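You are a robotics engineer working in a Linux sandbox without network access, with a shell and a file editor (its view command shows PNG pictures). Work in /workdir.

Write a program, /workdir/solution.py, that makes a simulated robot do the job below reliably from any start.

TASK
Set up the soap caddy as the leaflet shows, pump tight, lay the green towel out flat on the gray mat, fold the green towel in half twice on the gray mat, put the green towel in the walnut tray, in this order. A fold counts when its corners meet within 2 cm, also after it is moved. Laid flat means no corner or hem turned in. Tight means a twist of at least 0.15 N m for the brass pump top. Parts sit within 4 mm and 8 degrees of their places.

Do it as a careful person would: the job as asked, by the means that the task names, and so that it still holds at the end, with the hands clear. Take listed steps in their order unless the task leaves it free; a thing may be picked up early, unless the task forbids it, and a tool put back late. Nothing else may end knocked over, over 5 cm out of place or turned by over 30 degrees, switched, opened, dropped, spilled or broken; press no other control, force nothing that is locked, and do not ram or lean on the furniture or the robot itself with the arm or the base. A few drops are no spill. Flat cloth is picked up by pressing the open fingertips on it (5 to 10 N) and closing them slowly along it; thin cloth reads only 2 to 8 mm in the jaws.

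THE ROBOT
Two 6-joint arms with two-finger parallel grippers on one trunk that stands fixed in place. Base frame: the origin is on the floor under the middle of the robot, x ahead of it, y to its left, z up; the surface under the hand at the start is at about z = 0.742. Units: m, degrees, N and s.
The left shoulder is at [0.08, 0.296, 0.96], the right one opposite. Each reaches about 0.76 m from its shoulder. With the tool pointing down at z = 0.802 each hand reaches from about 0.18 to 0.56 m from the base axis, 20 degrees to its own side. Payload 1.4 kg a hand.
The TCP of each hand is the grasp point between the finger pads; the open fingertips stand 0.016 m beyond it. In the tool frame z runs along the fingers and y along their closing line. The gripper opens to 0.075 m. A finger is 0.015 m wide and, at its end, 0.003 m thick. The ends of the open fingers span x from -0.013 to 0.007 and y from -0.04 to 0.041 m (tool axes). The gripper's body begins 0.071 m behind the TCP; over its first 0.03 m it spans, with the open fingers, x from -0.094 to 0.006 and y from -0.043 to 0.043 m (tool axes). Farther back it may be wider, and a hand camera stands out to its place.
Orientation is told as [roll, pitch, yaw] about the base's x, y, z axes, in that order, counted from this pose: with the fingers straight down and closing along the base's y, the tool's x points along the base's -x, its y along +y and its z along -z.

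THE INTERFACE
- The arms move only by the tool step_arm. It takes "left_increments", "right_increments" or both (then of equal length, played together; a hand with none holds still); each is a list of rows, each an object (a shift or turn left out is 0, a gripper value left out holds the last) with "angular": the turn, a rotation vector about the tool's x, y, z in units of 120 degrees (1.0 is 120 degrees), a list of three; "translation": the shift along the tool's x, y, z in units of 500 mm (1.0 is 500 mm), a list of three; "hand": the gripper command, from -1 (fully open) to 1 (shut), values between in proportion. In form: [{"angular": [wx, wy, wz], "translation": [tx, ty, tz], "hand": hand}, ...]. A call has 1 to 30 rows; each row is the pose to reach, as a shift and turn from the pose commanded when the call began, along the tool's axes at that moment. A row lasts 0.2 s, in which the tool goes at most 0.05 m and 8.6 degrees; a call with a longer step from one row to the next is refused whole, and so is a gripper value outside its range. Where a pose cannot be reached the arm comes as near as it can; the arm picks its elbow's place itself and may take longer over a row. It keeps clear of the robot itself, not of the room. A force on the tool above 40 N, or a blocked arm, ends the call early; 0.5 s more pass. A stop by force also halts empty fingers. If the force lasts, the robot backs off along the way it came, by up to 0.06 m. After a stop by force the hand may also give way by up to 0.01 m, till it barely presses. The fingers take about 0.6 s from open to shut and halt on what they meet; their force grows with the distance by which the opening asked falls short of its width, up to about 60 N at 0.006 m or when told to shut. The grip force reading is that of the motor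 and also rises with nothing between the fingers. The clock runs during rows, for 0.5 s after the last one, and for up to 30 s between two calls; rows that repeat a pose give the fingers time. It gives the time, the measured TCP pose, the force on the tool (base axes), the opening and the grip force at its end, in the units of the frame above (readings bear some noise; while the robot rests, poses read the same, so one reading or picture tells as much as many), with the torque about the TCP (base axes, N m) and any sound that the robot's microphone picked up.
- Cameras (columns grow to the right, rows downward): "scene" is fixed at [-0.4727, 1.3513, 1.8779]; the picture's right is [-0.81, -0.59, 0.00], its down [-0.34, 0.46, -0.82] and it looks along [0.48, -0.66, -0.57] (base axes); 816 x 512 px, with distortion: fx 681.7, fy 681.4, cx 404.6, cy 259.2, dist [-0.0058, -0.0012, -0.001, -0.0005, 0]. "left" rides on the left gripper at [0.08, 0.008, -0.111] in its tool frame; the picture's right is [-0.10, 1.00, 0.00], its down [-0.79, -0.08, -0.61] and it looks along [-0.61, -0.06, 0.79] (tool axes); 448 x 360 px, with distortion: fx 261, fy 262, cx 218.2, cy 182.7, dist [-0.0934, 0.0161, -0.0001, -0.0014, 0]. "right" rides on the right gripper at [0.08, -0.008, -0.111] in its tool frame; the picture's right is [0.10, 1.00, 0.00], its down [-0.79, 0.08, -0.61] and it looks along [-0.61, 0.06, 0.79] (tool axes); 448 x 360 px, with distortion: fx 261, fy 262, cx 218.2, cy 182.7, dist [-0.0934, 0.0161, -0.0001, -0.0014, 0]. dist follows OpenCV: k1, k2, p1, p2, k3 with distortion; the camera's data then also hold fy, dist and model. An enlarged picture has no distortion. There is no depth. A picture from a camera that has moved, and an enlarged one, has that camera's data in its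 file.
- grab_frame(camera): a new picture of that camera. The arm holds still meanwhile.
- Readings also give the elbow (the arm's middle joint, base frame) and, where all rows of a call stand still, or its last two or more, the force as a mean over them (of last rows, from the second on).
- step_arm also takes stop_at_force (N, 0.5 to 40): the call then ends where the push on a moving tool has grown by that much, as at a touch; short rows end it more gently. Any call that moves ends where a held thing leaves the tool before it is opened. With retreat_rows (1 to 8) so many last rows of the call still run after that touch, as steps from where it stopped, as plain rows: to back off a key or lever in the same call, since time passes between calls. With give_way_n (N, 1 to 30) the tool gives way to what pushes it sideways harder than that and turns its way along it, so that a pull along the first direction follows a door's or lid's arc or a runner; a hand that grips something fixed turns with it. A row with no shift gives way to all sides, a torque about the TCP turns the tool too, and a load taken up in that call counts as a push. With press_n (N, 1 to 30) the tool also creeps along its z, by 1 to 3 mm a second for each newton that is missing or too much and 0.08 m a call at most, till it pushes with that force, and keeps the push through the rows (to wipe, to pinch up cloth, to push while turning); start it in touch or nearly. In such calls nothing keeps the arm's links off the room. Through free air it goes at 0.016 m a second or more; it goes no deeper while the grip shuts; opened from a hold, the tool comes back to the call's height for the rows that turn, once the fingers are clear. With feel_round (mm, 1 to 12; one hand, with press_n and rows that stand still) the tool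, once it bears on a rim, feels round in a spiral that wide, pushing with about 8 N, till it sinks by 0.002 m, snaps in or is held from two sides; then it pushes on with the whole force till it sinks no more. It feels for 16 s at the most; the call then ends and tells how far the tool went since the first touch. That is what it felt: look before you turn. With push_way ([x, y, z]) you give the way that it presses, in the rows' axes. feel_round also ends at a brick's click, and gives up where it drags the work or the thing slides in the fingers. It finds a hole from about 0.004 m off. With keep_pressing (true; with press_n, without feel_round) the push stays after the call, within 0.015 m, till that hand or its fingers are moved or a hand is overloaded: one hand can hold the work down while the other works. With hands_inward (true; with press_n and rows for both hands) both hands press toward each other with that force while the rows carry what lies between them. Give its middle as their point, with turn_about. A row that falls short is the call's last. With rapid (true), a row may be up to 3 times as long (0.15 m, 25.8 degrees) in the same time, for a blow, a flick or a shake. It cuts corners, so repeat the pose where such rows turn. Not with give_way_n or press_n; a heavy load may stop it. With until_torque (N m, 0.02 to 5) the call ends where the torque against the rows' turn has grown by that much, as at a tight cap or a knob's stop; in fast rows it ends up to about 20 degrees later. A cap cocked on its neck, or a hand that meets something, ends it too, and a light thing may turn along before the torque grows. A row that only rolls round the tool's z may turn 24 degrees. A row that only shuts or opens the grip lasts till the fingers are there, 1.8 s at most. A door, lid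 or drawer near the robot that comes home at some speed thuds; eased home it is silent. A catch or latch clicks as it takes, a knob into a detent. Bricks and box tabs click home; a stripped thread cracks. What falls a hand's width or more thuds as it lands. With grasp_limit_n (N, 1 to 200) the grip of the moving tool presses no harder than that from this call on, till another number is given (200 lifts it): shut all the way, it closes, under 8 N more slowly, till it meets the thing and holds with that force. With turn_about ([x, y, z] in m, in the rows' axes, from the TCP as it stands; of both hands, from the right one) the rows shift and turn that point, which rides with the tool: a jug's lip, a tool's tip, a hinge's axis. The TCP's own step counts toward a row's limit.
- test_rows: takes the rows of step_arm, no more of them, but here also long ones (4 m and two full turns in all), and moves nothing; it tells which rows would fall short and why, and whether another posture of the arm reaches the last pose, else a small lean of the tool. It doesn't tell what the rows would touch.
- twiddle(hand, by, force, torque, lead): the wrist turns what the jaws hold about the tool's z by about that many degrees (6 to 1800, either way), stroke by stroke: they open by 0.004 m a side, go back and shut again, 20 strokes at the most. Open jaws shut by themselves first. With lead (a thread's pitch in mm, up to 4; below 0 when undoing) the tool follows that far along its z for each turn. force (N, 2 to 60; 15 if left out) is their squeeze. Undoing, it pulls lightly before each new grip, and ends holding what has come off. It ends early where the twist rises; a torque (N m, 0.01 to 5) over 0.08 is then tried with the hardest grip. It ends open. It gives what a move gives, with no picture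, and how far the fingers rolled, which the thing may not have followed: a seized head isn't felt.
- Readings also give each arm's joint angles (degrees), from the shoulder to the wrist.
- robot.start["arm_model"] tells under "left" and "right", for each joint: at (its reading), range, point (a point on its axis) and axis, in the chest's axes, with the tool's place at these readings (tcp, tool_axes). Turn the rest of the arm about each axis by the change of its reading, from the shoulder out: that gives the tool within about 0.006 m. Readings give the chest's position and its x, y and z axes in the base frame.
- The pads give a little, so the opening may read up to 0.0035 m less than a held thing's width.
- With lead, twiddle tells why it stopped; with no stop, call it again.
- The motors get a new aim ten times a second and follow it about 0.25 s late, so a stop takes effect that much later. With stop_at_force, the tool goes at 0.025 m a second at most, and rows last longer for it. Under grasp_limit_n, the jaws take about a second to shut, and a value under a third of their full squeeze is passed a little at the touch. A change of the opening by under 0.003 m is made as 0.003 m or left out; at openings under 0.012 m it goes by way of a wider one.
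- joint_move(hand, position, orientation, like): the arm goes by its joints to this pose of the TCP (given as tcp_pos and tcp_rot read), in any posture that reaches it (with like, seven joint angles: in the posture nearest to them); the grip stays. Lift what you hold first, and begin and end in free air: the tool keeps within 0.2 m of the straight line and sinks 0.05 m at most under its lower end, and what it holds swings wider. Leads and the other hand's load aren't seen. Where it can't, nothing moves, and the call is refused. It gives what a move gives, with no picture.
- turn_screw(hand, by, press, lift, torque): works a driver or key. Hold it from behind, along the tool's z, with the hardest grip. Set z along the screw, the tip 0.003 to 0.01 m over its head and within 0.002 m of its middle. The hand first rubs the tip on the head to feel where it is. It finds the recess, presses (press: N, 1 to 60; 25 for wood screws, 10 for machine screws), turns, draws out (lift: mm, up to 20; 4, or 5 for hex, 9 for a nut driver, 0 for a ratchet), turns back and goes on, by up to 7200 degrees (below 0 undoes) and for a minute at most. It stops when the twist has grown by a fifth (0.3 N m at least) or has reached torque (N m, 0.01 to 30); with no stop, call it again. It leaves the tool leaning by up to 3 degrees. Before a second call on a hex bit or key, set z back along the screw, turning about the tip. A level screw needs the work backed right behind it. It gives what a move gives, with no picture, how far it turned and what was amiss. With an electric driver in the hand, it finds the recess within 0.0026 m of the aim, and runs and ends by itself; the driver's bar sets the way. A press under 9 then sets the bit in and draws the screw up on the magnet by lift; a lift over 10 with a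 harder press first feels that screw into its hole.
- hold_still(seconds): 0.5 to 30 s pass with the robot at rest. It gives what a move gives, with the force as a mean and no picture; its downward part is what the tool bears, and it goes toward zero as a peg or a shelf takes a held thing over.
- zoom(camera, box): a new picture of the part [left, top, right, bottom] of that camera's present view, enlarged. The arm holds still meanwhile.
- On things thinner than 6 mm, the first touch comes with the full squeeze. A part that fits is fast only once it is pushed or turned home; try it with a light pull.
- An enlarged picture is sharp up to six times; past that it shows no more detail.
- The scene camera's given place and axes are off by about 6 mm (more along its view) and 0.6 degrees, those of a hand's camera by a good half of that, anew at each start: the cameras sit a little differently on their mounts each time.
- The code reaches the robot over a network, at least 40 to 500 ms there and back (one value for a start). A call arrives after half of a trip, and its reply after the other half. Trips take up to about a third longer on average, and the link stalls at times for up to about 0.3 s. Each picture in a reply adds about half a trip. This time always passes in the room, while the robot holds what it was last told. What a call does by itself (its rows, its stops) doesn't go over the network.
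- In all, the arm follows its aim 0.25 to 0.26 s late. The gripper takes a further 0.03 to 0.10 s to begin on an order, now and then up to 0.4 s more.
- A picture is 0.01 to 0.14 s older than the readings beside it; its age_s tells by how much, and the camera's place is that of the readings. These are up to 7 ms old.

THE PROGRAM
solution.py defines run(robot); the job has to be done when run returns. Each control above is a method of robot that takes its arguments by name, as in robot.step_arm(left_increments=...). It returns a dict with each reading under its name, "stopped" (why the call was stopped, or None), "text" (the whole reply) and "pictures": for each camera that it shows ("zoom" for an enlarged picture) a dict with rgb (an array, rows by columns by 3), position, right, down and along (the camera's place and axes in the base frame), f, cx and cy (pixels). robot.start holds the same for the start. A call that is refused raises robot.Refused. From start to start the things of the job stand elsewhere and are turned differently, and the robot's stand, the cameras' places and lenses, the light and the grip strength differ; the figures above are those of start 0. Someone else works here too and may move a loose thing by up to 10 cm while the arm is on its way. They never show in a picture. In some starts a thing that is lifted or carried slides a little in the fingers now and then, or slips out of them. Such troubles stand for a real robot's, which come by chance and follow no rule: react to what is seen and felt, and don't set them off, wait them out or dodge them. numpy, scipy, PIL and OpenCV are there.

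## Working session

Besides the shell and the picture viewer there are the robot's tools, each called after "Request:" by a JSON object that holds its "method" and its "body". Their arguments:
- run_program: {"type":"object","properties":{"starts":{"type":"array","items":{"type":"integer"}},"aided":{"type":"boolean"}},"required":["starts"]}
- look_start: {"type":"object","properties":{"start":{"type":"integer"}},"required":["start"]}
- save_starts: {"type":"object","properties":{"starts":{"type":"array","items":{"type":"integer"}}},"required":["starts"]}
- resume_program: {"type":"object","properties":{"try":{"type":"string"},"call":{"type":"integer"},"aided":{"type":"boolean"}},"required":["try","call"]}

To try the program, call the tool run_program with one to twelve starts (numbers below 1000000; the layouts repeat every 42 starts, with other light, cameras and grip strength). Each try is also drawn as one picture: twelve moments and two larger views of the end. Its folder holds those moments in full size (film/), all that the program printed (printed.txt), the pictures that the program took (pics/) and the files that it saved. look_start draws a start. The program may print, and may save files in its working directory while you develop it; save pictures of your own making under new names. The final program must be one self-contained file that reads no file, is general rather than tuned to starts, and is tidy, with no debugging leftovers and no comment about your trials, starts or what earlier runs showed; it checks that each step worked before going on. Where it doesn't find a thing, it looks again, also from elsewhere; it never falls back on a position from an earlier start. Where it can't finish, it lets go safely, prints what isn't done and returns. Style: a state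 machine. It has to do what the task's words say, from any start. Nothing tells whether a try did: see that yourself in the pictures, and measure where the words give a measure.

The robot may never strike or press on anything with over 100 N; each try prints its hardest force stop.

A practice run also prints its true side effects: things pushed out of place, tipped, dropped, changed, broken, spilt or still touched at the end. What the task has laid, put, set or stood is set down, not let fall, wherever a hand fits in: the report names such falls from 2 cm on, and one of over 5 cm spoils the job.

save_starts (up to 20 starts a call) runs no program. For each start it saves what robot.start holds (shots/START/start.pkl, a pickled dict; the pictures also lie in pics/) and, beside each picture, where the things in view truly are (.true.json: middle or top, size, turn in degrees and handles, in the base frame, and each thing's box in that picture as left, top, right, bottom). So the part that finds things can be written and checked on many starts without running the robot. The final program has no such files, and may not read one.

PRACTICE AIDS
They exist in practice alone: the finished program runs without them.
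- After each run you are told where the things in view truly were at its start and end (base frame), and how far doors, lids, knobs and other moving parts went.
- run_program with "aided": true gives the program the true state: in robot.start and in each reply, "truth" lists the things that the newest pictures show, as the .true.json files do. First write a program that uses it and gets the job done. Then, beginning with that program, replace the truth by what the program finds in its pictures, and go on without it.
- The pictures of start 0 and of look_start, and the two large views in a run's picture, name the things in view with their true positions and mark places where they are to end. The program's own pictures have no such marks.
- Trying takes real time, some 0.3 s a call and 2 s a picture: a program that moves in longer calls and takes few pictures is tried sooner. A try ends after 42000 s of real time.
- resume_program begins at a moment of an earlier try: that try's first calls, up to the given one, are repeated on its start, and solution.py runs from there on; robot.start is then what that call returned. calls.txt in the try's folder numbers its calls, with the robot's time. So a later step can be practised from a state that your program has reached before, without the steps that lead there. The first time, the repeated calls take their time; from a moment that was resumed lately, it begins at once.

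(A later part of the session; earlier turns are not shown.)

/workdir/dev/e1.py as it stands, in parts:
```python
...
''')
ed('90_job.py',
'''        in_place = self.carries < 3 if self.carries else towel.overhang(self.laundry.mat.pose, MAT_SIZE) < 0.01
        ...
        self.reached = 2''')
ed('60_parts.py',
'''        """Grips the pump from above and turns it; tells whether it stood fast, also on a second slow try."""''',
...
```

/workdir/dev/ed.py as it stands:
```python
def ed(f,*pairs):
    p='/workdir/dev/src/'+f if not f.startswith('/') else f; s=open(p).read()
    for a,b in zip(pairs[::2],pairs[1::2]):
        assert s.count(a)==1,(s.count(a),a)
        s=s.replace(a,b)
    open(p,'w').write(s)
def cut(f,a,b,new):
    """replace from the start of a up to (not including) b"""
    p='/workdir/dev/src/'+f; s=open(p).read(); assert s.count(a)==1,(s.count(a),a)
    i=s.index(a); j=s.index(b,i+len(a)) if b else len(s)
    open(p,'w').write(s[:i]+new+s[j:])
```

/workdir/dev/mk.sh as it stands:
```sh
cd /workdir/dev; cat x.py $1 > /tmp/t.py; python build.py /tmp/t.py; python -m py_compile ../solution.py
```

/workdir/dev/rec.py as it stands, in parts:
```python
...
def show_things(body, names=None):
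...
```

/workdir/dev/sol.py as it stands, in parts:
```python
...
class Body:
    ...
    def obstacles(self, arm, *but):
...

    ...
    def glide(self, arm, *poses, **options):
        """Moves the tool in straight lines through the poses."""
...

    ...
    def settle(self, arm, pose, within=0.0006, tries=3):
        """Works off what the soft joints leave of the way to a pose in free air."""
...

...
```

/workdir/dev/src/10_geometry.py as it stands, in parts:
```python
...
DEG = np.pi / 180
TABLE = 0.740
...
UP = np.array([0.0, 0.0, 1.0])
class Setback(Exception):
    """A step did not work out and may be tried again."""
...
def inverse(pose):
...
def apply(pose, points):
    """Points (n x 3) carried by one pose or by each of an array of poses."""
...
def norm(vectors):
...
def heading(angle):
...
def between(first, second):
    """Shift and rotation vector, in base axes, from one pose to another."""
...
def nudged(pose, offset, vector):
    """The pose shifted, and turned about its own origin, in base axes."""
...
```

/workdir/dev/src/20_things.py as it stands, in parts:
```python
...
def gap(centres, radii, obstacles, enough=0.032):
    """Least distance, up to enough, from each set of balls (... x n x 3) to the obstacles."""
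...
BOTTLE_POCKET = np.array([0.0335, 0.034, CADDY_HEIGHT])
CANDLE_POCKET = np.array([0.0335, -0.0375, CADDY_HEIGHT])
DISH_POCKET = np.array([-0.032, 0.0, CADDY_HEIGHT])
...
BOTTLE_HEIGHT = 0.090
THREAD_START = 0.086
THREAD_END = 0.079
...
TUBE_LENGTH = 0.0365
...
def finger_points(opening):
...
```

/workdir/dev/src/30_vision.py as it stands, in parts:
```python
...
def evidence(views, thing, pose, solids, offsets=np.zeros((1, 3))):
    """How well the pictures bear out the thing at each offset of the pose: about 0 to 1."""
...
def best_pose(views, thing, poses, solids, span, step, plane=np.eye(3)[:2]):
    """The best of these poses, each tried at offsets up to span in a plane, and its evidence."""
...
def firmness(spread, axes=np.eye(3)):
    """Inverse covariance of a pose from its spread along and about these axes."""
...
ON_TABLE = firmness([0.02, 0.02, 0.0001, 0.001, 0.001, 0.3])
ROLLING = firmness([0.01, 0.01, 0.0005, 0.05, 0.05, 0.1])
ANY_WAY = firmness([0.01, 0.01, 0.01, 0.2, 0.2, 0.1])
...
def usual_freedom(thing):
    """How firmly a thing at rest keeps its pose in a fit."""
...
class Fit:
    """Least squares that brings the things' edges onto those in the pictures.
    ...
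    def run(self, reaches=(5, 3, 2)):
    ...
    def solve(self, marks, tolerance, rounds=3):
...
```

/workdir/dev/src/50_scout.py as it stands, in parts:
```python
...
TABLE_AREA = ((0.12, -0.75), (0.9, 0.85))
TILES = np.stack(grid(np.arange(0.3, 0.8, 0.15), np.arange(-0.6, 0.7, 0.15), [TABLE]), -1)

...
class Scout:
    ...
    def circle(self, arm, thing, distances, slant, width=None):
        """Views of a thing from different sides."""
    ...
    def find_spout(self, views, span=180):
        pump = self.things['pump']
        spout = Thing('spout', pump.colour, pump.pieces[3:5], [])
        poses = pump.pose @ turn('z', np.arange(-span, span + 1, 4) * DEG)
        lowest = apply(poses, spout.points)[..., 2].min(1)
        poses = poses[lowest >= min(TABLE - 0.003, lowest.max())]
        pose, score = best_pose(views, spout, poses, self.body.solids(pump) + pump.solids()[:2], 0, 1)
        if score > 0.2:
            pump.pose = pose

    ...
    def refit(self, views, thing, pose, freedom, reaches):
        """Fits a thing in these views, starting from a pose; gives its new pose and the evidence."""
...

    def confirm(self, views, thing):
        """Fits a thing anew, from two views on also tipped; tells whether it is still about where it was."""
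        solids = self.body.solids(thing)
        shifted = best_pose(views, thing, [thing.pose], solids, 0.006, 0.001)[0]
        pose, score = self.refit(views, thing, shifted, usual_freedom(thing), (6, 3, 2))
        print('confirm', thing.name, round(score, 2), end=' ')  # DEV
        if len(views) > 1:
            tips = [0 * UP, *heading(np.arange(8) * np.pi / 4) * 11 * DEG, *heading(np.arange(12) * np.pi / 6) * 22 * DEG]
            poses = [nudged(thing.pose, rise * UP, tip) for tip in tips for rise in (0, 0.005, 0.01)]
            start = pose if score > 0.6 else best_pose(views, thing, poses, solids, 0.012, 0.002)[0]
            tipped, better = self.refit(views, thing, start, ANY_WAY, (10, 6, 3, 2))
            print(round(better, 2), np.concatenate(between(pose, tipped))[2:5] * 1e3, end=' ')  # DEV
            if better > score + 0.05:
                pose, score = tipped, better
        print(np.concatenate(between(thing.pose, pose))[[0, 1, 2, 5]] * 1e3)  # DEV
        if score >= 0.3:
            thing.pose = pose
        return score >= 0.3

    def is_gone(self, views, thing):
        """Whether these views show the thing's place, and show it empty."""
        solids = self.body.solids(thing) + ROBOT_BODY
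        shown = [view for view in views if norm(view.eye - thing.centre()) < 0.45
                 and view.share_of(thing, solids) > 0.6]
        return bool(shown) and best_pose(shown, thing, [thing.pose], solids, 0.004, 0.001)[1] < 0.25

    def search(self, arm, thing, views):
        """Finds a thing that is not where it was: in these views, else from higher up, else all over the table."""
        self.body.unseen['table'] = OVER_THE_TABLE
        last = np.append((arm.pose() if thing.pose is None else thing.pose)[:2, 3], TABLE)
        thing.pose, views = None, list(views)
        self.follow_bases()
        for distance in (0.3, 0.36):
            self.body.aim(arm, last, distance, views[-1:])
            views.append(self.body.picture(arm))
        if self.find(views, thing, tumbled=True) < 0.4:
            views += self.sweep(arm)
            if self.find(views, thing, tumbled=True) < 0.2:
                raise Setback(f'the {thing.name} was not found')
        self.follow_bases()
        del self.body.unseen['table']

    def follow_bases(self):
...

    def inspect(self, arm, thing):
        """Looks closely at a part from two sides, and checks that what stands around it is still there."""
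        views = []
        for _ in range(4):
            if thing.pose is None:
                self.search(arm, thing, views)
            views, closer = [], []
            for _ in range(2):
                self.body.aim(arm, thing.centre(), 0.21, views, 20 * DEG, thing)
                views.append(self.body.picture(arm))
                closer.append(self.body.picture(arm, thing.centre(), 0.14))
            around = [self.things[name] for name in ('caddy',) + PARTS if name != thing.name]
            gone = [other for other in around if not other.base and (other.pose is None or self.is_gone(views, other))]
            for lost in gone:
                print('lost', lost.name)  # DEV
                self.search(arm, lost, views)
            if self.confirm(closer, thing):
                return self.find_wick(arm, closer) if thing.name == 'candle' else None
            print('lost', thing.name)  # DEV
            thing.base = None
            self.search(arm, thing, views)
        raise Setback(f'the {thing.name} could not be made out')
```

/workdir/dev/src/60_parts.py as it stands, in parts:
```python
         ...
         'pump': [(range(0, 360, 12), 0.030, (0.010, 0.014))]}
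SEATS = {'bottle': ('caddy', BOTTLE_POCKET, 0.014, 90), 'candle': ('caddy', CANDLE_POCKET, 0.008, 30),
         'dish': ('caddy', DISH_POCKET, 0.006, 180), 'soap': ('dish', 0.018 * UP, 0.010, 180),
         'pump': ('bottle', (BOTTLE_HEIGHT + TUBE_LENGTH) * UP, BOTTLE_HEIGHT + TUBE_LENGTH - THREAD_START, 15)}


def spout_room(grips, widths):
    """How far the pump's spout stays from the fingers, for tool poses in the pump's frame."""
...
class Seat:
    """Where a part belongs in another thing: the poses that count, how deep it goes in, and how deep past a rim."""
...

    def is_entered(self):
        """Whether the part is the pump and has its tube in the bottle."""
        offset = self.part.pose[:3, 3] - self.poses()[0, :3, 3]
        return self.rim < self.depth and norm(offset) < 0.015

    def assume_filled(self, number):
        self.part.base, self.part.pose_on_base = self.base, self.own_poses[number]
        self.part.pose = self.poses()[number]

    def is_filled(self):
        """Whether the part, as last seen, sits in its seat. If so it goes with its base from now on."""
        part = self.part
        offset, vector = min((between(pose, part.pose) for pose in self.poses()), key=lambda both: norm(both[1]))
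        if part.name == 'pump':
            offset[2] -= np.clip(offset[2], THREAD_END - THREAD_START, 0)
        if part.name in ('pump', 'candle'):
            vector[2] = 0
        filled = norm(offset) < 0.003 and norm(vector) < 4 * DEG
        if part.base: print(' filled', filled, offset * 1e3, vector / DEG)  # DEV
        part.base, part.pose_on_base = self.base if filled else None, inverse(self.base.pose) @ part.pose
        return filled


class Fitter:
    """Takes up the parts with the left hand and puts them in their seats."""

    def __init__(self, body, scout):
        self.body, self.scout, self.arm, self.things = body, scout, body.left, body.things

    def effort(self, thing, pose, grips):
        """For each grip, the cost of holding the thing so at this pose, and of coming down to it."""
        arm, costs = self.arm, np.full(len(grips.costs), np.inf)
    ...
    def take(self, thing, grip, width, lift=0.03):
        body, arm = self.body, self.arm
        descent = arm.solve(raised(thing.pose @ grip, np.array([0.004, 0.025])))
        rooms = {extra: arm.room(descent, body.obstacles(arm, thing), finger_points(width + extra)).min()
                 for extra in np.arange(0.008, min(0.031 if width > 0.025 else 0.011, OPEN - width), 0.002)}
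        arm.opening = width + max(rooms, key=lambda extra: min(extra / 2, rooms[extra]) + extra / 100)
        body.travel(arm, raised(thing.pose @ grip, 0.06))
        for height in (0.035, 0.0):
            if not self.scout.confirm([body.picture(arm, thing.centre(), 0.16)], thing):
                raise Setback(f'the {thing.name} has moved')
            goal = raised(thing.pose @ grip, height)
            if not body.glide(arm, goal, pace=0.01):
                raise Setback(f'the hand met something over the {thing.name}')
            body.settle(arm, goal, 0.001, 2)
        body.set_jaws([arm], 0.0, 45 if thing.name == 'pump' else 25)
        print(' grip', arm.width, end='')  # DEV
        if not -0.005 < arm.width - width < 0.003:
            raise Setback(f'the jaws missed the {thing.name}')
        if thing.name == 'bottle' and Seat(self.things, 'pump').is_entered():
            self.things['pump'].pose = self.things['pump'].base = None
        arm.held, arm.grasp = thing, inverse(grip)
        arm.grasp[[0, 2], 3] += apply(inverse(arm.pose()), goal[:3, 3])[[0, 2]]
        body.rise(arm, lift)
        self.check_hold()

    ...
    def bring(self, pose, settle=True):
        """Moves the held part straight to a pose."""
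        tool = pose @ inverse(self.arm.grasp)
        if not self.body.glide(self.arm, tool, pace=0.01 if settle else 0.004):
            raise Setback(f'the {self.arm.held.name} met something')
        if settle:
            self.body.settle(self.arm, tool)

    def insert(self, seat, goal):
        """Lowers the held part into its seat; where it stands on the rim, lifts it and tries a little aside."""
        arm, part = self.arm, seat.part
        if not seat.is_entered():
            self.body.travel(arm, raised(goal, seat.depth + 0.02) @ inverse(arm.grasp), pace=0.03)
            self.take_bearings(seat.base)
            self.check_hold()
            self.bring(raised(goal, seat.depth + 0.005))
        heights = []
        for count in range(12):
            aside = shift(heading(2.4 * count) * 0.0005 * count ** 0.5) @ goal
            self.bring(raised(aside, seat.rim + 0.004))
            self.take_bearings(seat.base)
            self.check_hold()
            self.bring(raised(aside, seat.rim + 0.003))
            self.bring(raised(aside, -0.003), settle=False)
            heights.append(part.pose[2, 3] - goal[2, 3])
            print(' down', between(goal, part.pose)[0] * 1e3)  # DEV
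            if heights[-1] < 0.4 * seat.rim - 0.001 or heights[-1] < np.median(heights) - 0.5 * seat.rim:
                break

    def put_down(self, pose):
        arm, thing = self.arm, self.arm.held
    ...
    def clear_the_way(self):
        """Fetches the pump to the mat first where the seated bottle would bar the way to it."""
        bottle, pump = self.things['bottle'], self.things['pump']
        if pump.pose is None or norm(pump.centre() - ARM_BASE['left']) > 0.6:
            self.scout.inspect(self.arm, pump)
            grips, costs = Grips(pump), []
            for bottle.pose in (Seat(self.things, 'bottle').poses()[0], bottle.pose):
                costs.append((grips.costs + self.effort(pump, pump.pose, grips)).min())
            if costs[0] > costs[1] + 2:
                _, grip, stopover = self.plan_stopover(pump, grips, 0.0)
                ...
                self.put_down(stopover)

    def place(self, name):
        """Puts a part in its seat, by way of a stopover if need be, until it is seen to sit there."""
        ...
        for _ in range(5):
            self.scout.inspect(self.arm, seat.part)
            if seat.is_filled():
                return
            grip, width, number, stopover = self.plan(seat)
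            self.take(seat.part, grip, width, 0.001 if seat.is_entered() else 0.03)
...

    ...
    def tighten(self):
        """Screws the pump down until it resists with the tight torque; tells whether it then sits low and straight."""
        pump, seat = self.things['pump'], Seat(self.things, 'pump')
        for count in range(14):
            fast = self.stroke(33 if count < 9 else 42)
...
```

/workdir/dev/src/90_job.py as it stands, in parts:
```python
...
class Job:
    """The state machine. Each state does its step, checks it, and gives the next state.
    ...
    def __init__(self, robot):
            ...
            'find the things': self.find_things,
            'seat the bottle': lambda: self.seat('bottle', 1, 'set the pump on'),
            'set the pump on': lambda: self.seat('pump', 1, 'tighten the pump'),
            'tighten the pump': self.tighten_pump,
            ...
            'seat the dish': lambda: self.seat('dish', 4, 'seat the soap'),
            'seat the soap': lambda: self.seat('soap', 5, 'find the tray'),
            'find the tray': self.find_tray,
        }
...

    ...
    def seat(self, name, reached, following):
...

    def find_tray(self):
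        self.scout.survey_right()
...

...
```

```bash
cd /workdir/dev; cp -r src src_053; cat > /tmp/e.py <<'EOF'
import sys; sys.path.insert(0,'/workdir/dev')
from ed import *
ed('30_vision.py',
"ROLLING = firmness(", "STEADY = firmness([0.002, 0.002, 0.0001, 0.001, 0.001, 0.03])\nROLLING = firmness(")
cut('50_scout.py', "    def confirm(self, views, thing):", "    def is_gone(self", '''    def confirm(self, views, thing):
        """Fits a thing anew, from two views on also tipped; tells whether it is still about where it was."""
        solids = self.body.solids(thing)
        shifted = best_pose(views, thing, [thing.pose], solids, 0.006, 0.001)[0]
        pose, score = self.refit(views, thing, shifted, usual_freedom(thing), (6, 3, 2))
        print('confirm', thing.name, round(score, 2), end=' ')  # DEV
        if len(views) > 1:
            poses = [nudged(thing.pose, rise * UP, tip) for tip in TIPPINGS for rise in (0, 0.005, 0.01)]
            start = pose if score > 0.6 else best_pose(views, thing, poses, solids, 0.012, 0.002)[0]
            tipped, better = self.refit(views, thing, start, ANY_WAY, (10, 6, 3, 2))
            print(round(better, 2), np.concatenate(between(pose, tipped))[2:5] * 1e3, end=' ')  # DEV
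            is_propped = gap(apply(tipped, thing.points), 0.0, solids) < 0.006
            if better > score + 0.07 and (is_propped or norm(between(pose, tipped)[1]) < 3 * DEG or thing.name == 'pump'):
                pose, score = tipped, better
        print(np.concatenate(between(thing.pose, pose))[[0, 1, 2, 5]] * 1e3)  # DEV
        if score >= 0.3:
            thing.pose = pose
        return score >= 0.3

''')
ed('50_scout.py',
"TILES = np.stack(", "TIPPINGS = [0 * UP, *heading(np.arange(8) * np.pi / 4) * 11 * DEG, *heading(np.arange(12) * np.pi / 6) * 22 * DEG]\nTILES = np.stack(",
"[:2, 3], TABLE)\n        thing.pose, views", "[:2, 3], TABLE + 0.03)\n        thing.pose, views",
"""                self.search(arm, lost, views)
            if self.confirm(""", """                self.search(arm, lost, views)
            if thing.base:
                self.refresh_caddy(views + closer)
            if self.confirm(""",
"""    def inspect(self, arm, thing):""", '''    def refresh_caddy(self, views):
        """Fits the caddy anew, which the work on it may have shifted, and takes its parts along."""
        caddy = self.things['caddy']
        before = caddy.pose  # DEV
        Fit(views, {caddy: STEADY}, (), self.scenery).run((8, 4, 2))
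        print('caddy', round(evidence(views, caddy, caddy.pose, self.body.solids(caddy))[0], 2), np.concatenate(between(before, caddy.pose))[[0, 1, 5]] * 1e3, end=' ')  # DEV
        self.follow_bases()

    def doubtful_parts(self, arm):
        """The names of the seated parts that a look at the whole caddy does not bear out."""
        views = self.circle(arm, self.things['caddy'], (0.27, 0.27), 25 * DEG, 0.24)
        self.refresh_caddy(views)
        scores = {name: best_pose(views, part, [part.pose], self.body.solids(part), 0.002, 0.001)[1]
                  for name, part in self.things.items() if part.base}
        print('check', {name: round(score, 2) for name, score in scores.items()})  # DEV
        return [name for name, score in scores.items() if score < 0.3]

    def inspect(self, arm, thing):''')
cut('60_parts.py', "    def is_filled(self):", "class Fitter:", '''    def is_filled(self):
        """Whether the part, as last seen, sits in its seat. If so it goes with its base from now on.

        A part that was felt to go all the way into a pocket cannot be far aside, whatever the pictures say.
        """
        part = self.part
        pose = min(self.poses(), key=lambda pose: norm(between(pose, part.pose)[1]))
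        offset, vector = between(pose, part.pose)
        if part.name == 'pump':
            offset[2] -= np.clip(offset[2], THREAD_END - THREAD_START, 0)
        if part.name in ('pump', 'candle'):
            vector[2] = 0
        aside = 0.007 if part.base and part.name != 'pump' else 0.003
        filled = norm(offset[:2]) < aside and abs(offset[2]) < 0.003 and norm(vector) < 4 * DEG
        if part.base: print(' filled', filled, offset * 1e3, vector / DEG)  # DEV
        if filled and part.name != 'pump':
            part.pose = nudged(pose, np.clip(offset, -0.0005, 0.0005), np.clip(vector, -DEG, DEG) * UP)
        part.base, part.pose_on_base = self.base if filled else None, inverse(self.base.pose) @ part.pose
        return filled


''')
ed('60_parts.py',
"""        if thing.name == 'bottle' and Seat(self.things, 'pump').is_entered():
            self.things['pump'].pose = self.things['pump'].base = None
""", """        for rider in self.things.values():
            if rider.base is thing:
                rider.pose = rider.base = None
""",
'''        """Moves the held part straight to a pose."""
        tool = pose @ inverse(self.arm.grasp)
        if not self.body.glide(self.arm, tool, pace=0.01 if settle else 0.004):
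            raise Setback(f'the {self.arm.held.name} met something')
        if settle:
            self.body.settle(self.arm, tool)
''', '''        """Moves the held part straight to a pose, unless it has slid so far that the hand would not fit there."""
        arm, tool = self.arm, pose @ inverse(self.arm.grasp)
        room = arm.room(arm.solve(tool), self.body.obstacles(arm), finger_points(arm.width))
        print(' r%.0f' % (room * 1e3), end='')  # DEV
        if room < (-0.002 if settle else -0.007):
            raise Setback(f'the {arm.held.name} has slid in the jaws')
        if not self.body.glide(arm, tool, pace=0.01 if settle else 0.004):
            raise Setback(f'the {arm.held.name} met something')
        if settle:
            self.body.settle(arm, tool)
''',
"""0.5 * seat.rim:
                break
""", """0.5 * seat.rim:
                return
        raise Setback(f'the {part.name} does not go in')
""")
ed('90_job.py',
"""            'seat the soap': lambda: self.seat('soap', 5, 'find the tray'),
""", """            'seat the soap': lambda: self.seat('soap', 4, 'check the caddy'),
            'check the caddy': self.check_caddy,
""",
"'set the pump on': lambda", "'seat the pump': lambda",
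"1, 'set the pump on')", "1, 'seat the pump')",
"    def find_tray(self):", '''    def check_caddy(self):
        """Looks whether all parts still sit in their places; goes back to the first that does not."""
        doubtful = self.scout.doubtful_parts(self.body.left)
        for name in [name for name in SEATS if name in doubtful]:
            if not self.fitter.is_seated(name):
                self.reached = list(SEATS).index(name)
                return f'seat the {name}'
        self.reached = 5
        return 'find the tray'

    def find_tray(self):''')
ed('60_parts.py',
"""SEATS = {'bottle': ('caddy', BOTTLE_POCKET, 0.014, 90), 'candle': ('caddy', CANDLE_POCKET, 0.008, 30),
         'dish': ('caddy', DISH_POCKET, 0.006, 180), 'soap': ('dish', 0.018 * UP, 0.010, 180),
         'pump': ('bottle', (BOTTLE_HEIGHT + TUBE_LENGTH) * UP, BOTTLE_HEIGHT + TUBE_LENGTH - THREAD_START, 15)}
""", """SEATS = {'bottle': ('caddy', BOTTLE_POCKET, 0.014, 90),
         'pump': ('bottle', (BOTTLE_HEIGHT + TUBE_LENGTH) * UP, BOTTLE_HEIGHT + TUBE_LENGTH - THREAD_START, 15),
         'candle': ('caddy', CANDLE_POCKET, 0.008, 30),
         'dish': ('caddy', DISH_POCKET, 0.006, 180),
         'soap': ('dish', 0.018 * UP, 0.010, 180)}
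""",
"    def place(self, name):", '''    def is_seated(self, name):
        self.scout.inspect(self.arm, self.things[name])
        return Seat(self.things, name).is_filled()

    def place(self, name):''',
"""            self.scout.inspect(self.arm, seat.part)
            if seat.is_filled():
                return
""", """            if self.is_seated(name):
                return
""",
"""        pump, seat = self.things['pump'], Seat(self.things, 'pump')
        for count""", """        pump = self.things['pump']
        for count""",
"""                self.scout.inspect(self.arm, pump)
                if not seat.is_filled():
                    return False
""", """                if not self.is_seated('pump'):
                    return False
""")
EOF
python /tmp/e.py; cat > t_caddy.py <<'EOF'
def main(rec):
    j=Job(rec); j.caddy_states['find the tray']=lambda: (show_things(j.body),'withdraw')[1]; j.GOALS=j.GOALS[:5]; j.run()
EOF
sh mk.sh t_caddy.py
```

```text
(no output)
```

```bash
cd /workdir/dev; cat > /tmp/e.py <<'EOF'
import sys; sys.path.insert(0,'/workdir/dev')
from ed import *
cut('60_parts.py', "    def is_entered(self):", "    def assume_filled", '''    def is_near(self):
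        return self.part.pose is not None and norm(self.part.pose[:3, 3] - self.poses()[0, :3, 3]) < 0.015

    def is_entered(self):
        """Whether the part is the pump and has its tube in the bottle."""
        return self.rim < self.depth and self.is_near()

''')
ed('60_parts.py',
"""        for rider in self.things.values():
            if rider.base is thing:
                rider.pose = rider.base = None
""", """        for seat in (Seat(self.things, name) for name in SEATS):
            if seat.base is thing and seat.is_near():
                seat.part.pose = seat.part.base = None
""")
EOF
python /tmp/e.py; sh mk.sh t_caddy.py
```

```text
(no output)
```

Request:
{"method": "run_program", "body": {"starts": [2,21,11,55,58,59,62,65,66,68,69,70], "aided": true}}

```text
start 2: the program ran to its end; ended at 882 s after 580 calls; force stops 0; side effects: none; picture: runs/054_start2/film.png
truly, at the start (base frame, m): square soap bottle middle [0.558, 0.449, 0.785], turned -113.0 degrees; votive candle middle [0.386, 0.5, 0.765], turned 49.0 degrees; soap dish middle [0.296, 0.512, 0.749], turned -178.0 degrees; guest soap middle [0.265, 0.345, 0.751], turned 9.0 degrees; brass pump top middle [0.537, 0.58, 0.755], turned -14.0 degrees; green towel middle [0.565, -0.304, 0.76], its own corners [[0.577, -0.208, 0.743], [0.514, -0.298, 0.743], [0.47, -0.414, 0.761], [0.648, -0.229, 0.743]], 36% lying open; gray mat top [0.405, 0.055, 0.742], turned -90.0 degrees; walnut tray top [0.352, -0.334, 0.746], turned -107.0 degrees; pump stand middle [0.474, 0.529, 0.76], turned -98.0 degrees; marble soap caddy middle [0.4, 0.36, 0.751], turned -90.0 degrees; walnut tray middle [0.352, -0.334, 0.751], turned -107.0 degrees
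truly, at the end (base frame, m): square soap bottle middle [0.433, 0.393, 0.793], turned -94.0 degrees; votive candle middle [0.429, 0.322, 0.779], turned 11.0 degrees; soap dish middle [0.367, 0.361, 0.765], turned 87.0 degrees; guest soap middle [0.365, 0.361, 0.776], turned -93.0 degrees; brass pump top middle [0.442, 0.39, 0.831], turned -19.0 degrees; green towel middle [0.565, -0.304, 0.76], its own corners [[0.577, -0.208, 0.743], [0.514, -0.298, 0.743], [0.47, -0.414, 0.761], [0.648, -0.229, 0.743]], 36% lying open; gray mat top [0.405, 0.055, 0.742], turned -90.0 degrees; walnut tray top [0.352, -0.334, 0.746], turned -107.0 degrees; walnut tray middle [0.352, -0.334, 0.751], turned -107.0 degrees; marble soap caddy middle [0.398, 0.361, 0.751], turned -93.0 degrees; pump stand middle [0.471, 0.528, 0.76], turned -95.0 degrees; soap caddy leaflet middle [0.728, 0.231, 0.873], turned -96.0 degrees
All done

start 21: the program ran to its end; ended at 624 s after 384 calls; force stops 0; side effects: none; picture: runs/054_start21/film.png
truly, at the start (base frame, m): square soap bottle middle [0.692, 0.431, 0.785], turned 5.0 degrees; votive candle middle [0.384, 0.33, 0.765], turned -102.0 degrees; soap dish middle [0.362, 0.415, 0.749], turned -8.0 degrees; guest soap middle [0.358, 0.251, 0.751], turned 3.0 degrees; brass pump top middle [0.47, 0.453, 0.755], turned -52.0 degrees; green towel middle [0.63, -0.358, 0.758], its own corners [[0.615, -0.262, 0.743], [0.58, -0.37, 0.743], [0.583, -0.458, 0.763], [0.69, -0.251, 0.743]], 34% lying open; gray mat top [0.505, 0.005, 0.742], turned -90.0 degrees; walnut tray top [0.421, -0.377, 0.746], turned -98.0 degrees; marble soap caddy middle [0.5, 0.31, 0.751], turned -90.0 degrees; pump stand middle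 [0.549, 0.433, 0.76], turned -90.0 degrees; walnut tray middle [0.421, -0.377, 0.751], turned -98.0 degrees
truly, at the end (base frame, m): square soap bottle middle [0.499, 0.186, 0.767], turned -74.0 degrees; votive candle middle [0.384, 0.33, 0.765], turned -102.0 degrees; soap dish middle [0.362, 0.415, 0.749], turned -8.0 degrees; guest soap middle [0.358, 0.251, 0.751], turned 3.0 degrees; brass pump top middle [0.46, 0.184, 0.767], turned 106.0 degrees; green towel middle [0.63, -0.358, 0.758], its own corners [[0.615, -0.262, 0.743], [0.58, -0.37, 0.743], [0.583, -0.458, 0.763], [0.69, -0.251, 0.743]], 34% lying open; gray mat top [0.505, 0.005, 0.742], turned -90.0 degrees; walnut tray top [0.421, -0.377, 0.746], turned -98.0 degrees; walnut tray middle [0.421, -0.377, 0.751], turned -98.0 degrees; marble soap caddy middle [0.5, 0.31, 0.751], turned -90.0 degrees; pump stand middle [0.549, 0.433, 0.76], turned -90.0 degrees
Not done: pump on and tight, candle in its pocket, dish in its pocket, soap in the dish

start 11: the program ran to its end; ended at 222 s after 150 calls; force stops 0; side effects: none; picture: runs/054_start11/film.png
truly, at the start (base frame, m): square soap bottle middle [0.358, 0.628, 0.785], turned 11.0 degrees; votive candle middle [0.301, 0.439, 0.765], turned -65.0 degrees; soap dish middle [0.307, 0.554, 0.749], turned -1.0 degrees; guest soap middle [0.319, 0.368, 0.751], turned -10.0 degrees; brass pump top middle [0.479, 0.624, 0.755], turned 40.0 degrees; green towel middle [0.613, -0.298, 0.758], its own corners [[0.58, -0.21, 0.743], [0.562, -0.32, 0.743], [0.584, -0.387, 0.762], [0.64, -0.189, 0.743]], 34% lying open; gray mat top [0.455, 0.105, 0.742], turned -90.0 degrees; walnut tray top [0.376, -0.259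, 0.746], turned -88.0 degrees; marble soap caddy middle [0.45, 0.41, 0.751], turned -90.0 degrees; pump stand middle [0.499, 0.533, 0.76], turned -90.0 degrees; walnut tray middle [0.376, -0.259, 0.751], turned -88.0 degrees
truly, at the end (base frame, m): square soap bottle middle [0.483, 0.444, 0.793], turned 0.0 degrees; votive candle middle [0.301, 0.439, 0.765], turned -65.0 degrees; soap dish middle [0.307, 0.554, 0.749], turned -1.0 degrees; guest soap middle [0.319, 0.368, 0.751], turned -10.0 degrees; brass pump top middle [0.479, 0.624, 0.755], turned 40.0 degrees; green towel middle [0.613, -0.298, 0.758], its own corners [[0.58, -0.21, 0.743], [0.562, -0.32, 0.743], [0.584, -0.387, 0.762], [0.64, -0.189, 0.743]], 34% lying open; gray mat top [0.455, 0.105, 0.742], turned -90.0 degrees; walnut tray top [0.376, -0.259, 0.746], turned -88.0 degrees; walnut tray middle [0.376, -0.259, 0.751], turned -88.0 degrees; marble soap caddy middle [0.45, 0.41, 0.751], turned -90.0 degrees; pump stand middle [0.499, 0.533, 0.76], turned -90.0 degrees
Not done: pump on and tight, candle in its pocket, dish in its pocket, soap in the dish

start 55: the program ran to its end; ended at 567 s after 366 calls; force stops 0; side effects: none; picture: runs/054_start55/film.png
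truly, at the start (base frame, m): square soap bottle middle [0.278, 0.509, 0.785], turned -14.0 degrees; votive candle middle [0.227, 0.325, 0.765], turned -94.0 degrees; soap dish middle [0.214, 0.417, 0.749], turned 7.0 degrees; guest soap middle [0.213, 0.266, 0.751], turned 0.0 degrees; brass pump top middle [0.482, 0.531, 0.755], turned 74.0 degrees; green towel middle [0.498, -0.399, 0.76], its own corners [[0.508, -0.303, 0.743], [0.444, -0.394, 0.743], [0.402, -0.517, 0.743], [0.599, -0.332, 0.745]], 38% lying open; gray mat top [0.355, 0.005, 0.742], turned -90.0 degrees; walnut tray top [0.279, -0.35, 0.746], turned -87.0 degrees; marble soap caddy middle [0.35, 0.31, 0.751], turned -90.0 degrees; pump stand middle [0.399, 0.433, 0.76], turned -90.0 degrees; soap caddy leaflet middle [0.644, 0.254, 0.873], turned -88.0 degrees; walnut tray middle [0.279, -0.35, 0.751], turned -87.0 degrees
truly, at the end (base frame, m): square soap bottle middle [0.383, 0.344, 0.793], turned -91.0 degrees; votive candle middle [0.383, 0.273, 0.779], turned -155.0 degrees; soap dish middle [0.318, 0.31, 0.765], turned -90.0 degrees; guest soap middle [0.317, 0.309, 0.776], turned -90.0 degrees; brass pump top middle [0.392, 0.341, 0.831], turned -18.0 degrees; green towel middle [0.498, -0.399, 0.76], its own corners [[0.508, -0.303, 0.743], [0.444, -0.394, 0.743], [0.402, -0.517, 0.743], [0.599, -0.332, 0.745]], 38% lying open; gray mat top [0.355, 0.005, 0.742], turned -90.0 degrees; walnut tray top [0.279, -0.35, 0.746], turned -87.0 degrees; marble soap caddy middle [0.35, 0.31, 0.751], turned -90.0 degrees; walnut tray middle [0.279, -0.35, 0.751], turned -87.0 degrees; pump stand middle [0.399, 0.433, 0.76], turned -90.0 degrees; soap caddy leaflet middle [0.644, 0.254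, 0.873], turned -88.0 degrees
All done

start 58: the program ran to its end; ended at 484 s after 353 calls; force stops 0; side effects: none; picture: runs/054_start58/film.png
truly, at the start (base frame, m): square soap bottle middle [0.261, 0.52, 0.785], turned 173.0 degrees; votive candle middle [0.226, 0.331, 0.765], turned -90.0 degrees; soap dish middle [0.262, 0.429, 0.749], turned 0.0 degrees; guest soap middle [0.233, 0.264, 0.751], turned 4.0 degrees; brass pump top middle [0.402, 0.5, 0.755], turned -92.0 degrees; green towel middle [0.526, -0.365, 0.759], its own corners [[0.555, -0.282, 0.743], [0.47, -0.352, 0.743], [0.461, -0.409, 0.771], [0.595, -0.276, 0.743]], 33% lying open; gray mat top [0.355, 0.005, 0.742], turned -90.0 degrees; walnut tray top [0.312, -0.375, 0.746], turned -92.0 degrees; pump stand middle [0.399, 0.433, 0.76], turned -90.0 degrees; marble soap caddy middle [0.35, 0.31, 0.751], turned -90.0 degrees; walnut tray middle [0.312, -0.375, 0.751], turned -92.0 degrees
truly, at the end (base frame, m): square soap bottle middle [0.383, 0.344, 0.793], turned 89.0 degrees; votive candle middle [0.383, 0.273, 0.779], turned -147.0 degrees; soap dish middle [0.317, 0.31, 0.765], turned -90.0 degrees; guest soap middle [0.317, 0.31, 0.776], turned -90.0 degrees; brass pump top middle [0.391, 0.341, 0.831], turned -18.0 degrees; green towel middle [0.526, -0.365, 0.759], its own corners [[0.555, -0.282, 0.743], [0.47, -0.352, 0.743], [0.461, -0.409, 0.771], [0.595, -0.276, 0.743]], 33% lying open; gray mat top [0.355, 0.005, 0.742], turned -90.0 degrees; walnut tray top [0.312, -0.375, 0.746], turned -92.0 degrees; marble soap caddy middle [0.35, 0.31, 0.751], turned -90.0 degrees; walnut tray middle [0.312, -0.375, 0.751], turned -92.0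 degrees; pump stand middle [0.399, 0.433, 0.76], turned -90.0 degrees; soap caddy leaflet middle [0.688, 0.183, 0.873], turned -85.0 degrees
All done

start 59: the program ran to its end; ended at 422 s after 335 calls; force stops 0; side effects: none; picture: runs/054_start59/film.png
truly, at the start (base frame, m): square soap bottle middle [0.389, 0.646, 0.785], turned -32.0 degrees; votive candle middle [0.196, 0.365, 0.765], turned -81.0 degrees; soap dish middle [0.237, 0.533, 0.749], turned 9.0 degrees; guest soap middle [0.299, 0.638, 0.751], turned -103.0 degrees; brass pump top middle [0.587, 0.44, 0.755], turned -32.0 degrees; green towel middle [0.57, -0.236, 0.759], its own corners [[0.565, -0.14, 0.743], [0.519, -0.241, 0.743], [0.502, -0.307, 0.762], [0.643, -0.143, 0.743]], 34% lying open; gray mat top [0.355, 0.105, 0.742], turned -90.0 degrees; walnut tray top [0.268, -0.268, 0.746], turned -96.0 degrees; pump stand middle [0.399, 0.533, 0.76], turned -90.0 degrees; marble soap caddy middle [0.35, 0.41, 0.751], turned -90.0 degrees; walnut tray middle [0.268, -0.268, 0.751], turned -96.0 degrees; soap caddy leaflet middle [0.689, 0.162, 0.873], turned -85.0 degrees
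truly, at the end (base frame, m): square soap bottle middle [0.383, 0.444, 0.793], turned -92.0 degrees; votive candle middle [0.382, 0.372, 0.779], turned -87.0 degrees; soap dish middle [0.317, 0.41, 0.765], turned -90.0 degrees; guest soap middle [0.316, 0.41, 0.776], turned 90.0 degrees; brass pump top middle [0.374, 0.442, 0.831], turned -168.0 degrees; green towel middle [0.57, -0.236, 0.759], its own corners [[0.565, -0.14, 0.743], [0.519, -0.241, 0.743], [0.502, -0.307, 0.762], [0.643, -0.143, 0.743]], 34% lying open; gray mat top [0.355, 0.105, 0.742], turned -90.0 degrees; walnut tray top [0.268, -0.268, 0.746], turned -96.0 degrees; walnut tray middle [0.268, -0.268, 0.751], turned -96.0 degrees; marble soap caddy middle [0.35, 0.41, 0.751], turned -91.0 degrees; pump stand middle [0.399, 0.533, 0.76], turned -90.0 degrees; soap caddy leaflet middle [0.689, 0.162, 0.873], turned -85.0 degrees
All done

start 62: the program ran to its end; ended at 536 s after 385 calls; force stops 0; side effects: none; picture: runs/054_start62/film.png
truly, at the start (base frame, m): square soap bottle middle [0.596, 0.469, 0.785], turned -53.0 degrees; votive candle middle [0.285, 0.386, 0.765], turned -123.0 degrees; soap dish middle [0.375, 0.522, 0.749], turned 90.0 degrees; guest soap middle [0.265, 0.309, 0.751], turned 11.0 degrees; brass pump top middle [0.261, 0.54, 0.755], turned -94.0 degrees; green towel middle [0.576, -0.351, 0.759], its own corners [[0.574, -0.267, 0.743], [0.525, -0.358, 0.743], [0.513, -0.423, 0.768], [0.665, -0.266, 0.743]], 32% lying open; gray mat top [0.405, 0.005, 0.742], turned -90.0 degrees; walnut tray top [0.31, -0.381, 0.746], turned -90.0 degrees; pump stand middle [0.449, 0.433, 0.76], turned -90.0 degrees; marble soap caddy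 middle [0.4, 0.31, 0.751], turned -90.0 degrees; walnut tray middle [0.31, -0.381, 0.751], turned -90.0 degrees
truly, at the end (base frame, m): square soap bottle middle [0.433, 0.344, 0.793], turned -92.0 degrees; votive candle middle [0.433, 0.273, 0.779], turned -157.0 degrees; soap dish middle [0.367, 0.31, 0.765], turned -91.0 degrees; guest soap middle [0.366, 0.311, 0.776], turned -90.0 degrees; brass pump top middle [0.442, 0.343, 0.831], turned -2.0 degrees; green towel middle [0.576, -0.351, 0.759], its own corners [[0.574, -0.267, 0.743], [0.525, -0.358, 0.743], [0.513, -0.423, 0.768], [0.665, -0.266, 0.743]], 32% lying open; gray mat top [0.405, 0.005, 0.742], turned -90.0 degrees; walnut tray top [0.31, -0.381, 0.746], turned -90.0 degrees; marble soap caddy middle [0.4, 0.31, 0.751], turned -91.0 degrees; walnut tray middle [0.31, -0.381, 0.751], turned -90.0 degrees; pump stand middle [0.449, 0.433, 0.76], turned -90.0 degrees
All done

start 65: the program ran to its end; ended at 454 s after 351 calls; force stops 0; side effects: none; picture: runs/054_start65/film.png
truly, at the start (base frame, m): square soap bottle middle [0.37, 0.43, 0.785], turned -94.0 degrees; votive candle middle [0.291, 0.359, 0.765], turned -90.0 degrees; soap dish middle [0.349, 0.523, 0.749], turned 69.0 degrees; guest soap middle [0.272, 0.303, 0.751], turned 0.0 degrees; brass pump top middle [0.483, 0.42, 0.785], turned -140.0 degrees; green towel middle [0.607, -0.347, 0.76], its own corners [[0.611, -0.243, 0.743], [0.551, -0.343, 0.743], [0.516, -0.474, 0.75], [0.694, -0.274, 0.743]], 38% lying open; gray mat top [0.405, 0.005, 0.742], turned -90.0 degrees; walnut tray top [0.352, -0.376, 0.746], turned -98.0 degrees; pump stand middle [0.458, 0.438, 0.76],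 turned -99.0 degrees; marble soap caddy middle [0.4, 0.31, 0.751], turned -90.0 degrees; walnut tray middle [0.352, -0.376, 0.751], turned -98.0 degrees
truly, at the end (base frame, m): square soap bottle middle [0.433, 0.344, 0.793], turned -91.0 degrees; votive candle middle [0.432, 0.273, 0.779], turned -95.0 degrees; soap dish middle [0.367, 0.31, 0.765], turned -90.0 degrees; guest soap middle [0.367, 0.311, 0.776], turned -90.0 degrees; brass pump top middle [0.441, 0.347, 0.831], turned 22.0 degrees; green towel middle [0.607, -0.347, 0.76], its own corners [[0.611, -0.243, 0.743], [0.551, -0.343, 0.743], [0.516, -0.474, 0.75], [0.694, -0.274, 0.743]], 38% lying open; gray mat top [0.405, 0.005, 0.742], turned -90.0 degrees; walnut tray top [0.352, -0.376, 0.746], turned -98.0 degrees; marble soap caddy middle [0.4, 0.31, 0.751], turned -90.0 degrees; walnut tray middle [0.352, -0.376, 0.751], turned -98.0 degrees; pump stand middle [0.457, 0.438, 0.76], turned -99.0 degrees; soap caddy leaflet middle [0.675, 0.305, 0.873], turned -78.0 degrees
All done

start 66: the program ran to its end; ended at 494 s after 407 calls; force stops 0; side effects: none; picture: runs/054_start66/film.png
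truly, at the start (base frame, m): square soap bottle middle [0.383, 0.503, 0.785], turned 119.0 degrees; votive candle middle [0.302, 0.45, 0.765], turned 74.0 degrees; soap dish middle [0.314, 0.361, 0.749], turned 19.0 degrees; guest soap middle [0.313, 0.232, 0.751], turned -102.0 degrees; brass pump top middle [0.595, 0.453, 0.755], turned -15.0 degrees; green towel middle [0.641, -0.392, 0.758], its own corners [[0.613, -0.305, 0.743], [0.592, -0.415, 0.743], [0.616, -0.506, 0.762], [0.712, -0.281, 0.743]], 32% lying open; gray mat top [0.455, -0.045, 0.742], turned -90.0 degrees; walnut tray top [0.384, -0.403, 0.746], turned -77.0 degrees; marble soap caddy middle [0.45, 0.26, 0.751], turned -90.0 degrees; pump stand middle [0.499, 0.383, 0.76], turned -90.0 degrees; walnut tray middle [0.384, -0.403, 0.751], turned -77.0 degrees
truly, at the end (base frame, m): square soap bottle middle [0.483, 0.294, 0.793], turned 89.0 degrees; votive candle middle [0.482, 0.223, 0.779], turned 15.0 degrees; soap dish middle [0.418, 0.26, 0.765], turned -89.0 degrees; guest soap middle [0.419, 0.259, 0.776], turned -89.0 degrees; brass pump top middle [0.474, 0.294, 0.831], turned 179.0 degrees; green towel middle [0.641, -0.392, 0.758], its own corners [[0.613, -0.305, 0.743], [0.592, -0.415, 0.743], [0.616, -0.506, 0.762], [0.712, -0.281, 0.743]], 32% lying open; gray mat top [0.455, -0.045, 0.742], turned -90.0 degrees; walnut tray top [0.384, -0.403, 0.746], turned -77.0 degrees; marble soap caddy middle [0.45, 0.26, 0.751], turned -90.0 degrees; walnut tray middle [0.384, -0.403, 0.751], turned -77.0 degrees; pump stand middle [0.499, 0.383, 0.76], turned -90.0 degrees
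All done

start 68: the program ran to its end; ended at 672 s after 509 calls; force stops 0; side effects: none; picture: runs/054_start68/film.png
truly, at the start (base frame, m): square soap bottle middle [0.586, 0.535, 0.785], turned 114.0 degrees; votive candle middle [0.265, 0.457, 0.765], turned -118.0 degrees; soap dish middle [0.357, 0.486, 0.749], turned -109.0 degrees; guest soap middle [0.263, 0.261, 0.751], turned -8.0 degrees; brass pump top middle [0.475, 0.435, 0.755], turned -11.0 degrees; green towel middle [0.544, -0.396, 0.76], its own corners [[0.555, -0.304, 0.743], [0.491, -0.391, 0.743], [0.462, -0.471, 0.763], [0.63, -0.323, 0.743]], 34% lying open; gray mat top [0.405, 0.005, 0.742], turned -90.0 degrees; walnut tray top [0.335, -0.382, 0.746], turned -84.0 degrees; marble soap caddy middle [0.4, 0.31, 0.751], turned -90.0 degrees; walnut tray middle [0.335, -0.382, 0.751], turned -84.0 degrees; pump stand middle [0.513, 0.44, 0.76], turned -99.0 degrees
truly, at the end (base frame, m): square soap bottle middle [0.433, 0.344, 0.793], turned 89.0 degrees; votive candle middle [0.433, 0.273, 0.779], turned -149.0 degrees; soap dish middle [0.368, 0.311, 0.765], turned 90.0 degrees; guest soap middle [0.366, 0.311, 0.776], turned -90.0 degrees; brass pump top middle [0.442, 0.342, 0.831], turned -17.0 degrees; green towel middle [0.544, -0.396, 0.76], its own corners [[0.555, -0.304, 0.743], [0.491, -0.391, 0.743], [0.462, -0.471, 0.763], [0.63, -0.323, 0.743]], 34% lying open; gray mat top [0.405, 0.005, 0.742], turned -90.0 degrees; walnut tray top [0.335, -0.382, 0.746], turned -84.0 degrees; marble soap caddy middle [0.4, 0.31, 0.751], turned -90.0 degrees; walnut tray middle [0.335, -0.382, 0.751], turned -84.0 degrees; pump stand middle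 [0.513, 0.44, 0.76], turned -99.0 degrees; soap caddy leaflet middle [0.687, 0.243, 0.873], turned -85.0 degrees
All done

start 69: the program ran to its end; ended at 424 s after 333 calls; force stops 0; side effects: none; picture: runs/054_start69/film.png
truly, at the start (base frame, m): square soap bottle middle [0.256, 0.531, 0.785], turned -118.0 degrees; votive candle middle [0.227, 0.45, 0.765], turned -59.0 degrees; soap dish middle [0.307, 0.633, 0.749], turned 0.0 degrees; guest soap middle [0.211, 0.368, 0.751], turned 9.0 degrees; brass pump top middle [0.192, 0.621, 0.755], turned 79.0 degrees; green towel middle [0.493, -0.287, 0.758], its own corners [[0.474, -0.188, 0.743], [0.441, -0.3, 0.743], [0.438, -0.409, 0.775], [0.546, -0.181, 0.743]], 36% lying open; gray mat top [0.355, 0.105, 0.742], turned -90.0 degrees; walnut tray top [0.289, -0.278, 0.746], turned -87.0 degrees; marble soap caddy middle [0.35, 0.41, 0.751], turned -90.0 degrees; pump stand middle [0.399, 0.533, 0.76], turned -90.0 degrees; soap caddy leaflet middle [0.654, 0.383, 0.873], turned -82.0 degrees; walnut tray middle [0.289, -0.278, 0.751], turned -87.0 degrees
truly, at the end (base frame, m): square soap bottle middle [0.383, 0.444, 0.793], turned 179.0 degrees; votive candle middle [0.383, 0.373, 0.779], turned -118.0 degrees; soap dish middle [0.318, 0.41, 0.765], turned -90.0 degrees; guest soap middle [0.318, 0.41, 0.776], turned -90.0 degrees; brass pump top middle [0.391, 0.44, 0.831], turned -30.0 degrees; green towel middle [0.493, -0.287, 0.758], its own corners [[0.474, -0.188, 0.743], [0.441, -0.3, 0.743], [0.438, -0.409, 0.775], [0.546, -0.181, 0.743]], 36% lying open; gray mat top [0.355, 0.105, 0.742], turned -90.0 degrees; walnut tray top [0.289, -0.278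, 0.746], turned -87.0 degrees; walnut tray middle [0.289, -0.278, 0.751], turned -87.0 degrees; marble soap caddy middle [0.35, 0.41, 0.751], turned -90.0 degrees; pump stand middle [0.399, 0.533, 0.76], turned -90.0 degrees; soap caddy leaflet middle [0.654, 0.383, 0.873], turned -82.0 degrees
All done

start 70: the program ran to its end; ended at 460 s after 392 calls; force stops 0; side effects: none; picture: runs/054_start70/film.png
truly, at the start (base frame, m): square soap bottle middle [0.322, 0.43, 0.785], turned 92.0 degrees; votive candle middle [0.271, 0.361, 0.765], turned -84.0 degrees; soap dish middle [0.438, 0.543, 0.749], turned -18.0 degrees; guest soap middle [0.247, 0.275, 0.751], turned 2.0 degrees; brass pump top middle [0.658, 0.372, 0.755], turned -94.0 degrees; green towel middle [0.62, -0.334, 0.762], its own corners [[0.619, -0.243, 0.743], [0.561, -0.332, 0.743], [0.553, -0.388, 0.764], [0.674, -0.253, 0.743]], 33% lying open; gray mat top [0.405, 0.005, 0.742], turned -90.0 degrees; walnut tray top [0.35, -0.355, 0.746], turned -102.0 degrees; pump stand middle [0.449, 0.433, 0.76], turned -90.0 degrees; marble soap caddy middle [0.4, 0.31, 0.751], turned -90.0 degrees; walnut tray middle [0.35, -0.355, 0.751], turned -102.0 degrees
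truly, at the end (base frame, m): square soap bottle middle [0.433, 0.344, 0.793], turned 89.0 degrees; votive candle middle [0.433, 0.273, 0.779], turned -138.0 degrees; soap dish middle [0.368, 0.31, 0.765], turned -89.0 degrees; guest soap middle [0.367, 0.311, 0.776], turned -89.0 degrees; brass pump top middle [0.425, 0.341, 0.831], turned -162.0 degrees; green towel middle [0.62, -0.334, 0.762], its own corners [[0.619, -0.243, 0.743], [0.561, -0.332, 0.743], [0.553, -0.388, 0.764], [0.674, -0.253, 0.743]], 33% lying open; gray mat top [0.405, 0.005, 0.742], turned -90.0 degrees; walnut tray top [0.35, -0.355, 0.746], turned -102.0 degrees; marble soap caddy middle [0.4, 0.31, 0.751], turned -90.0 degrees; walnut tray middle [0.35, -0.355, 0.751], turned -102.0 degrees; pump stand middle [0.449, 0.433, 0.76], turned -90.0 degrees
All done
```

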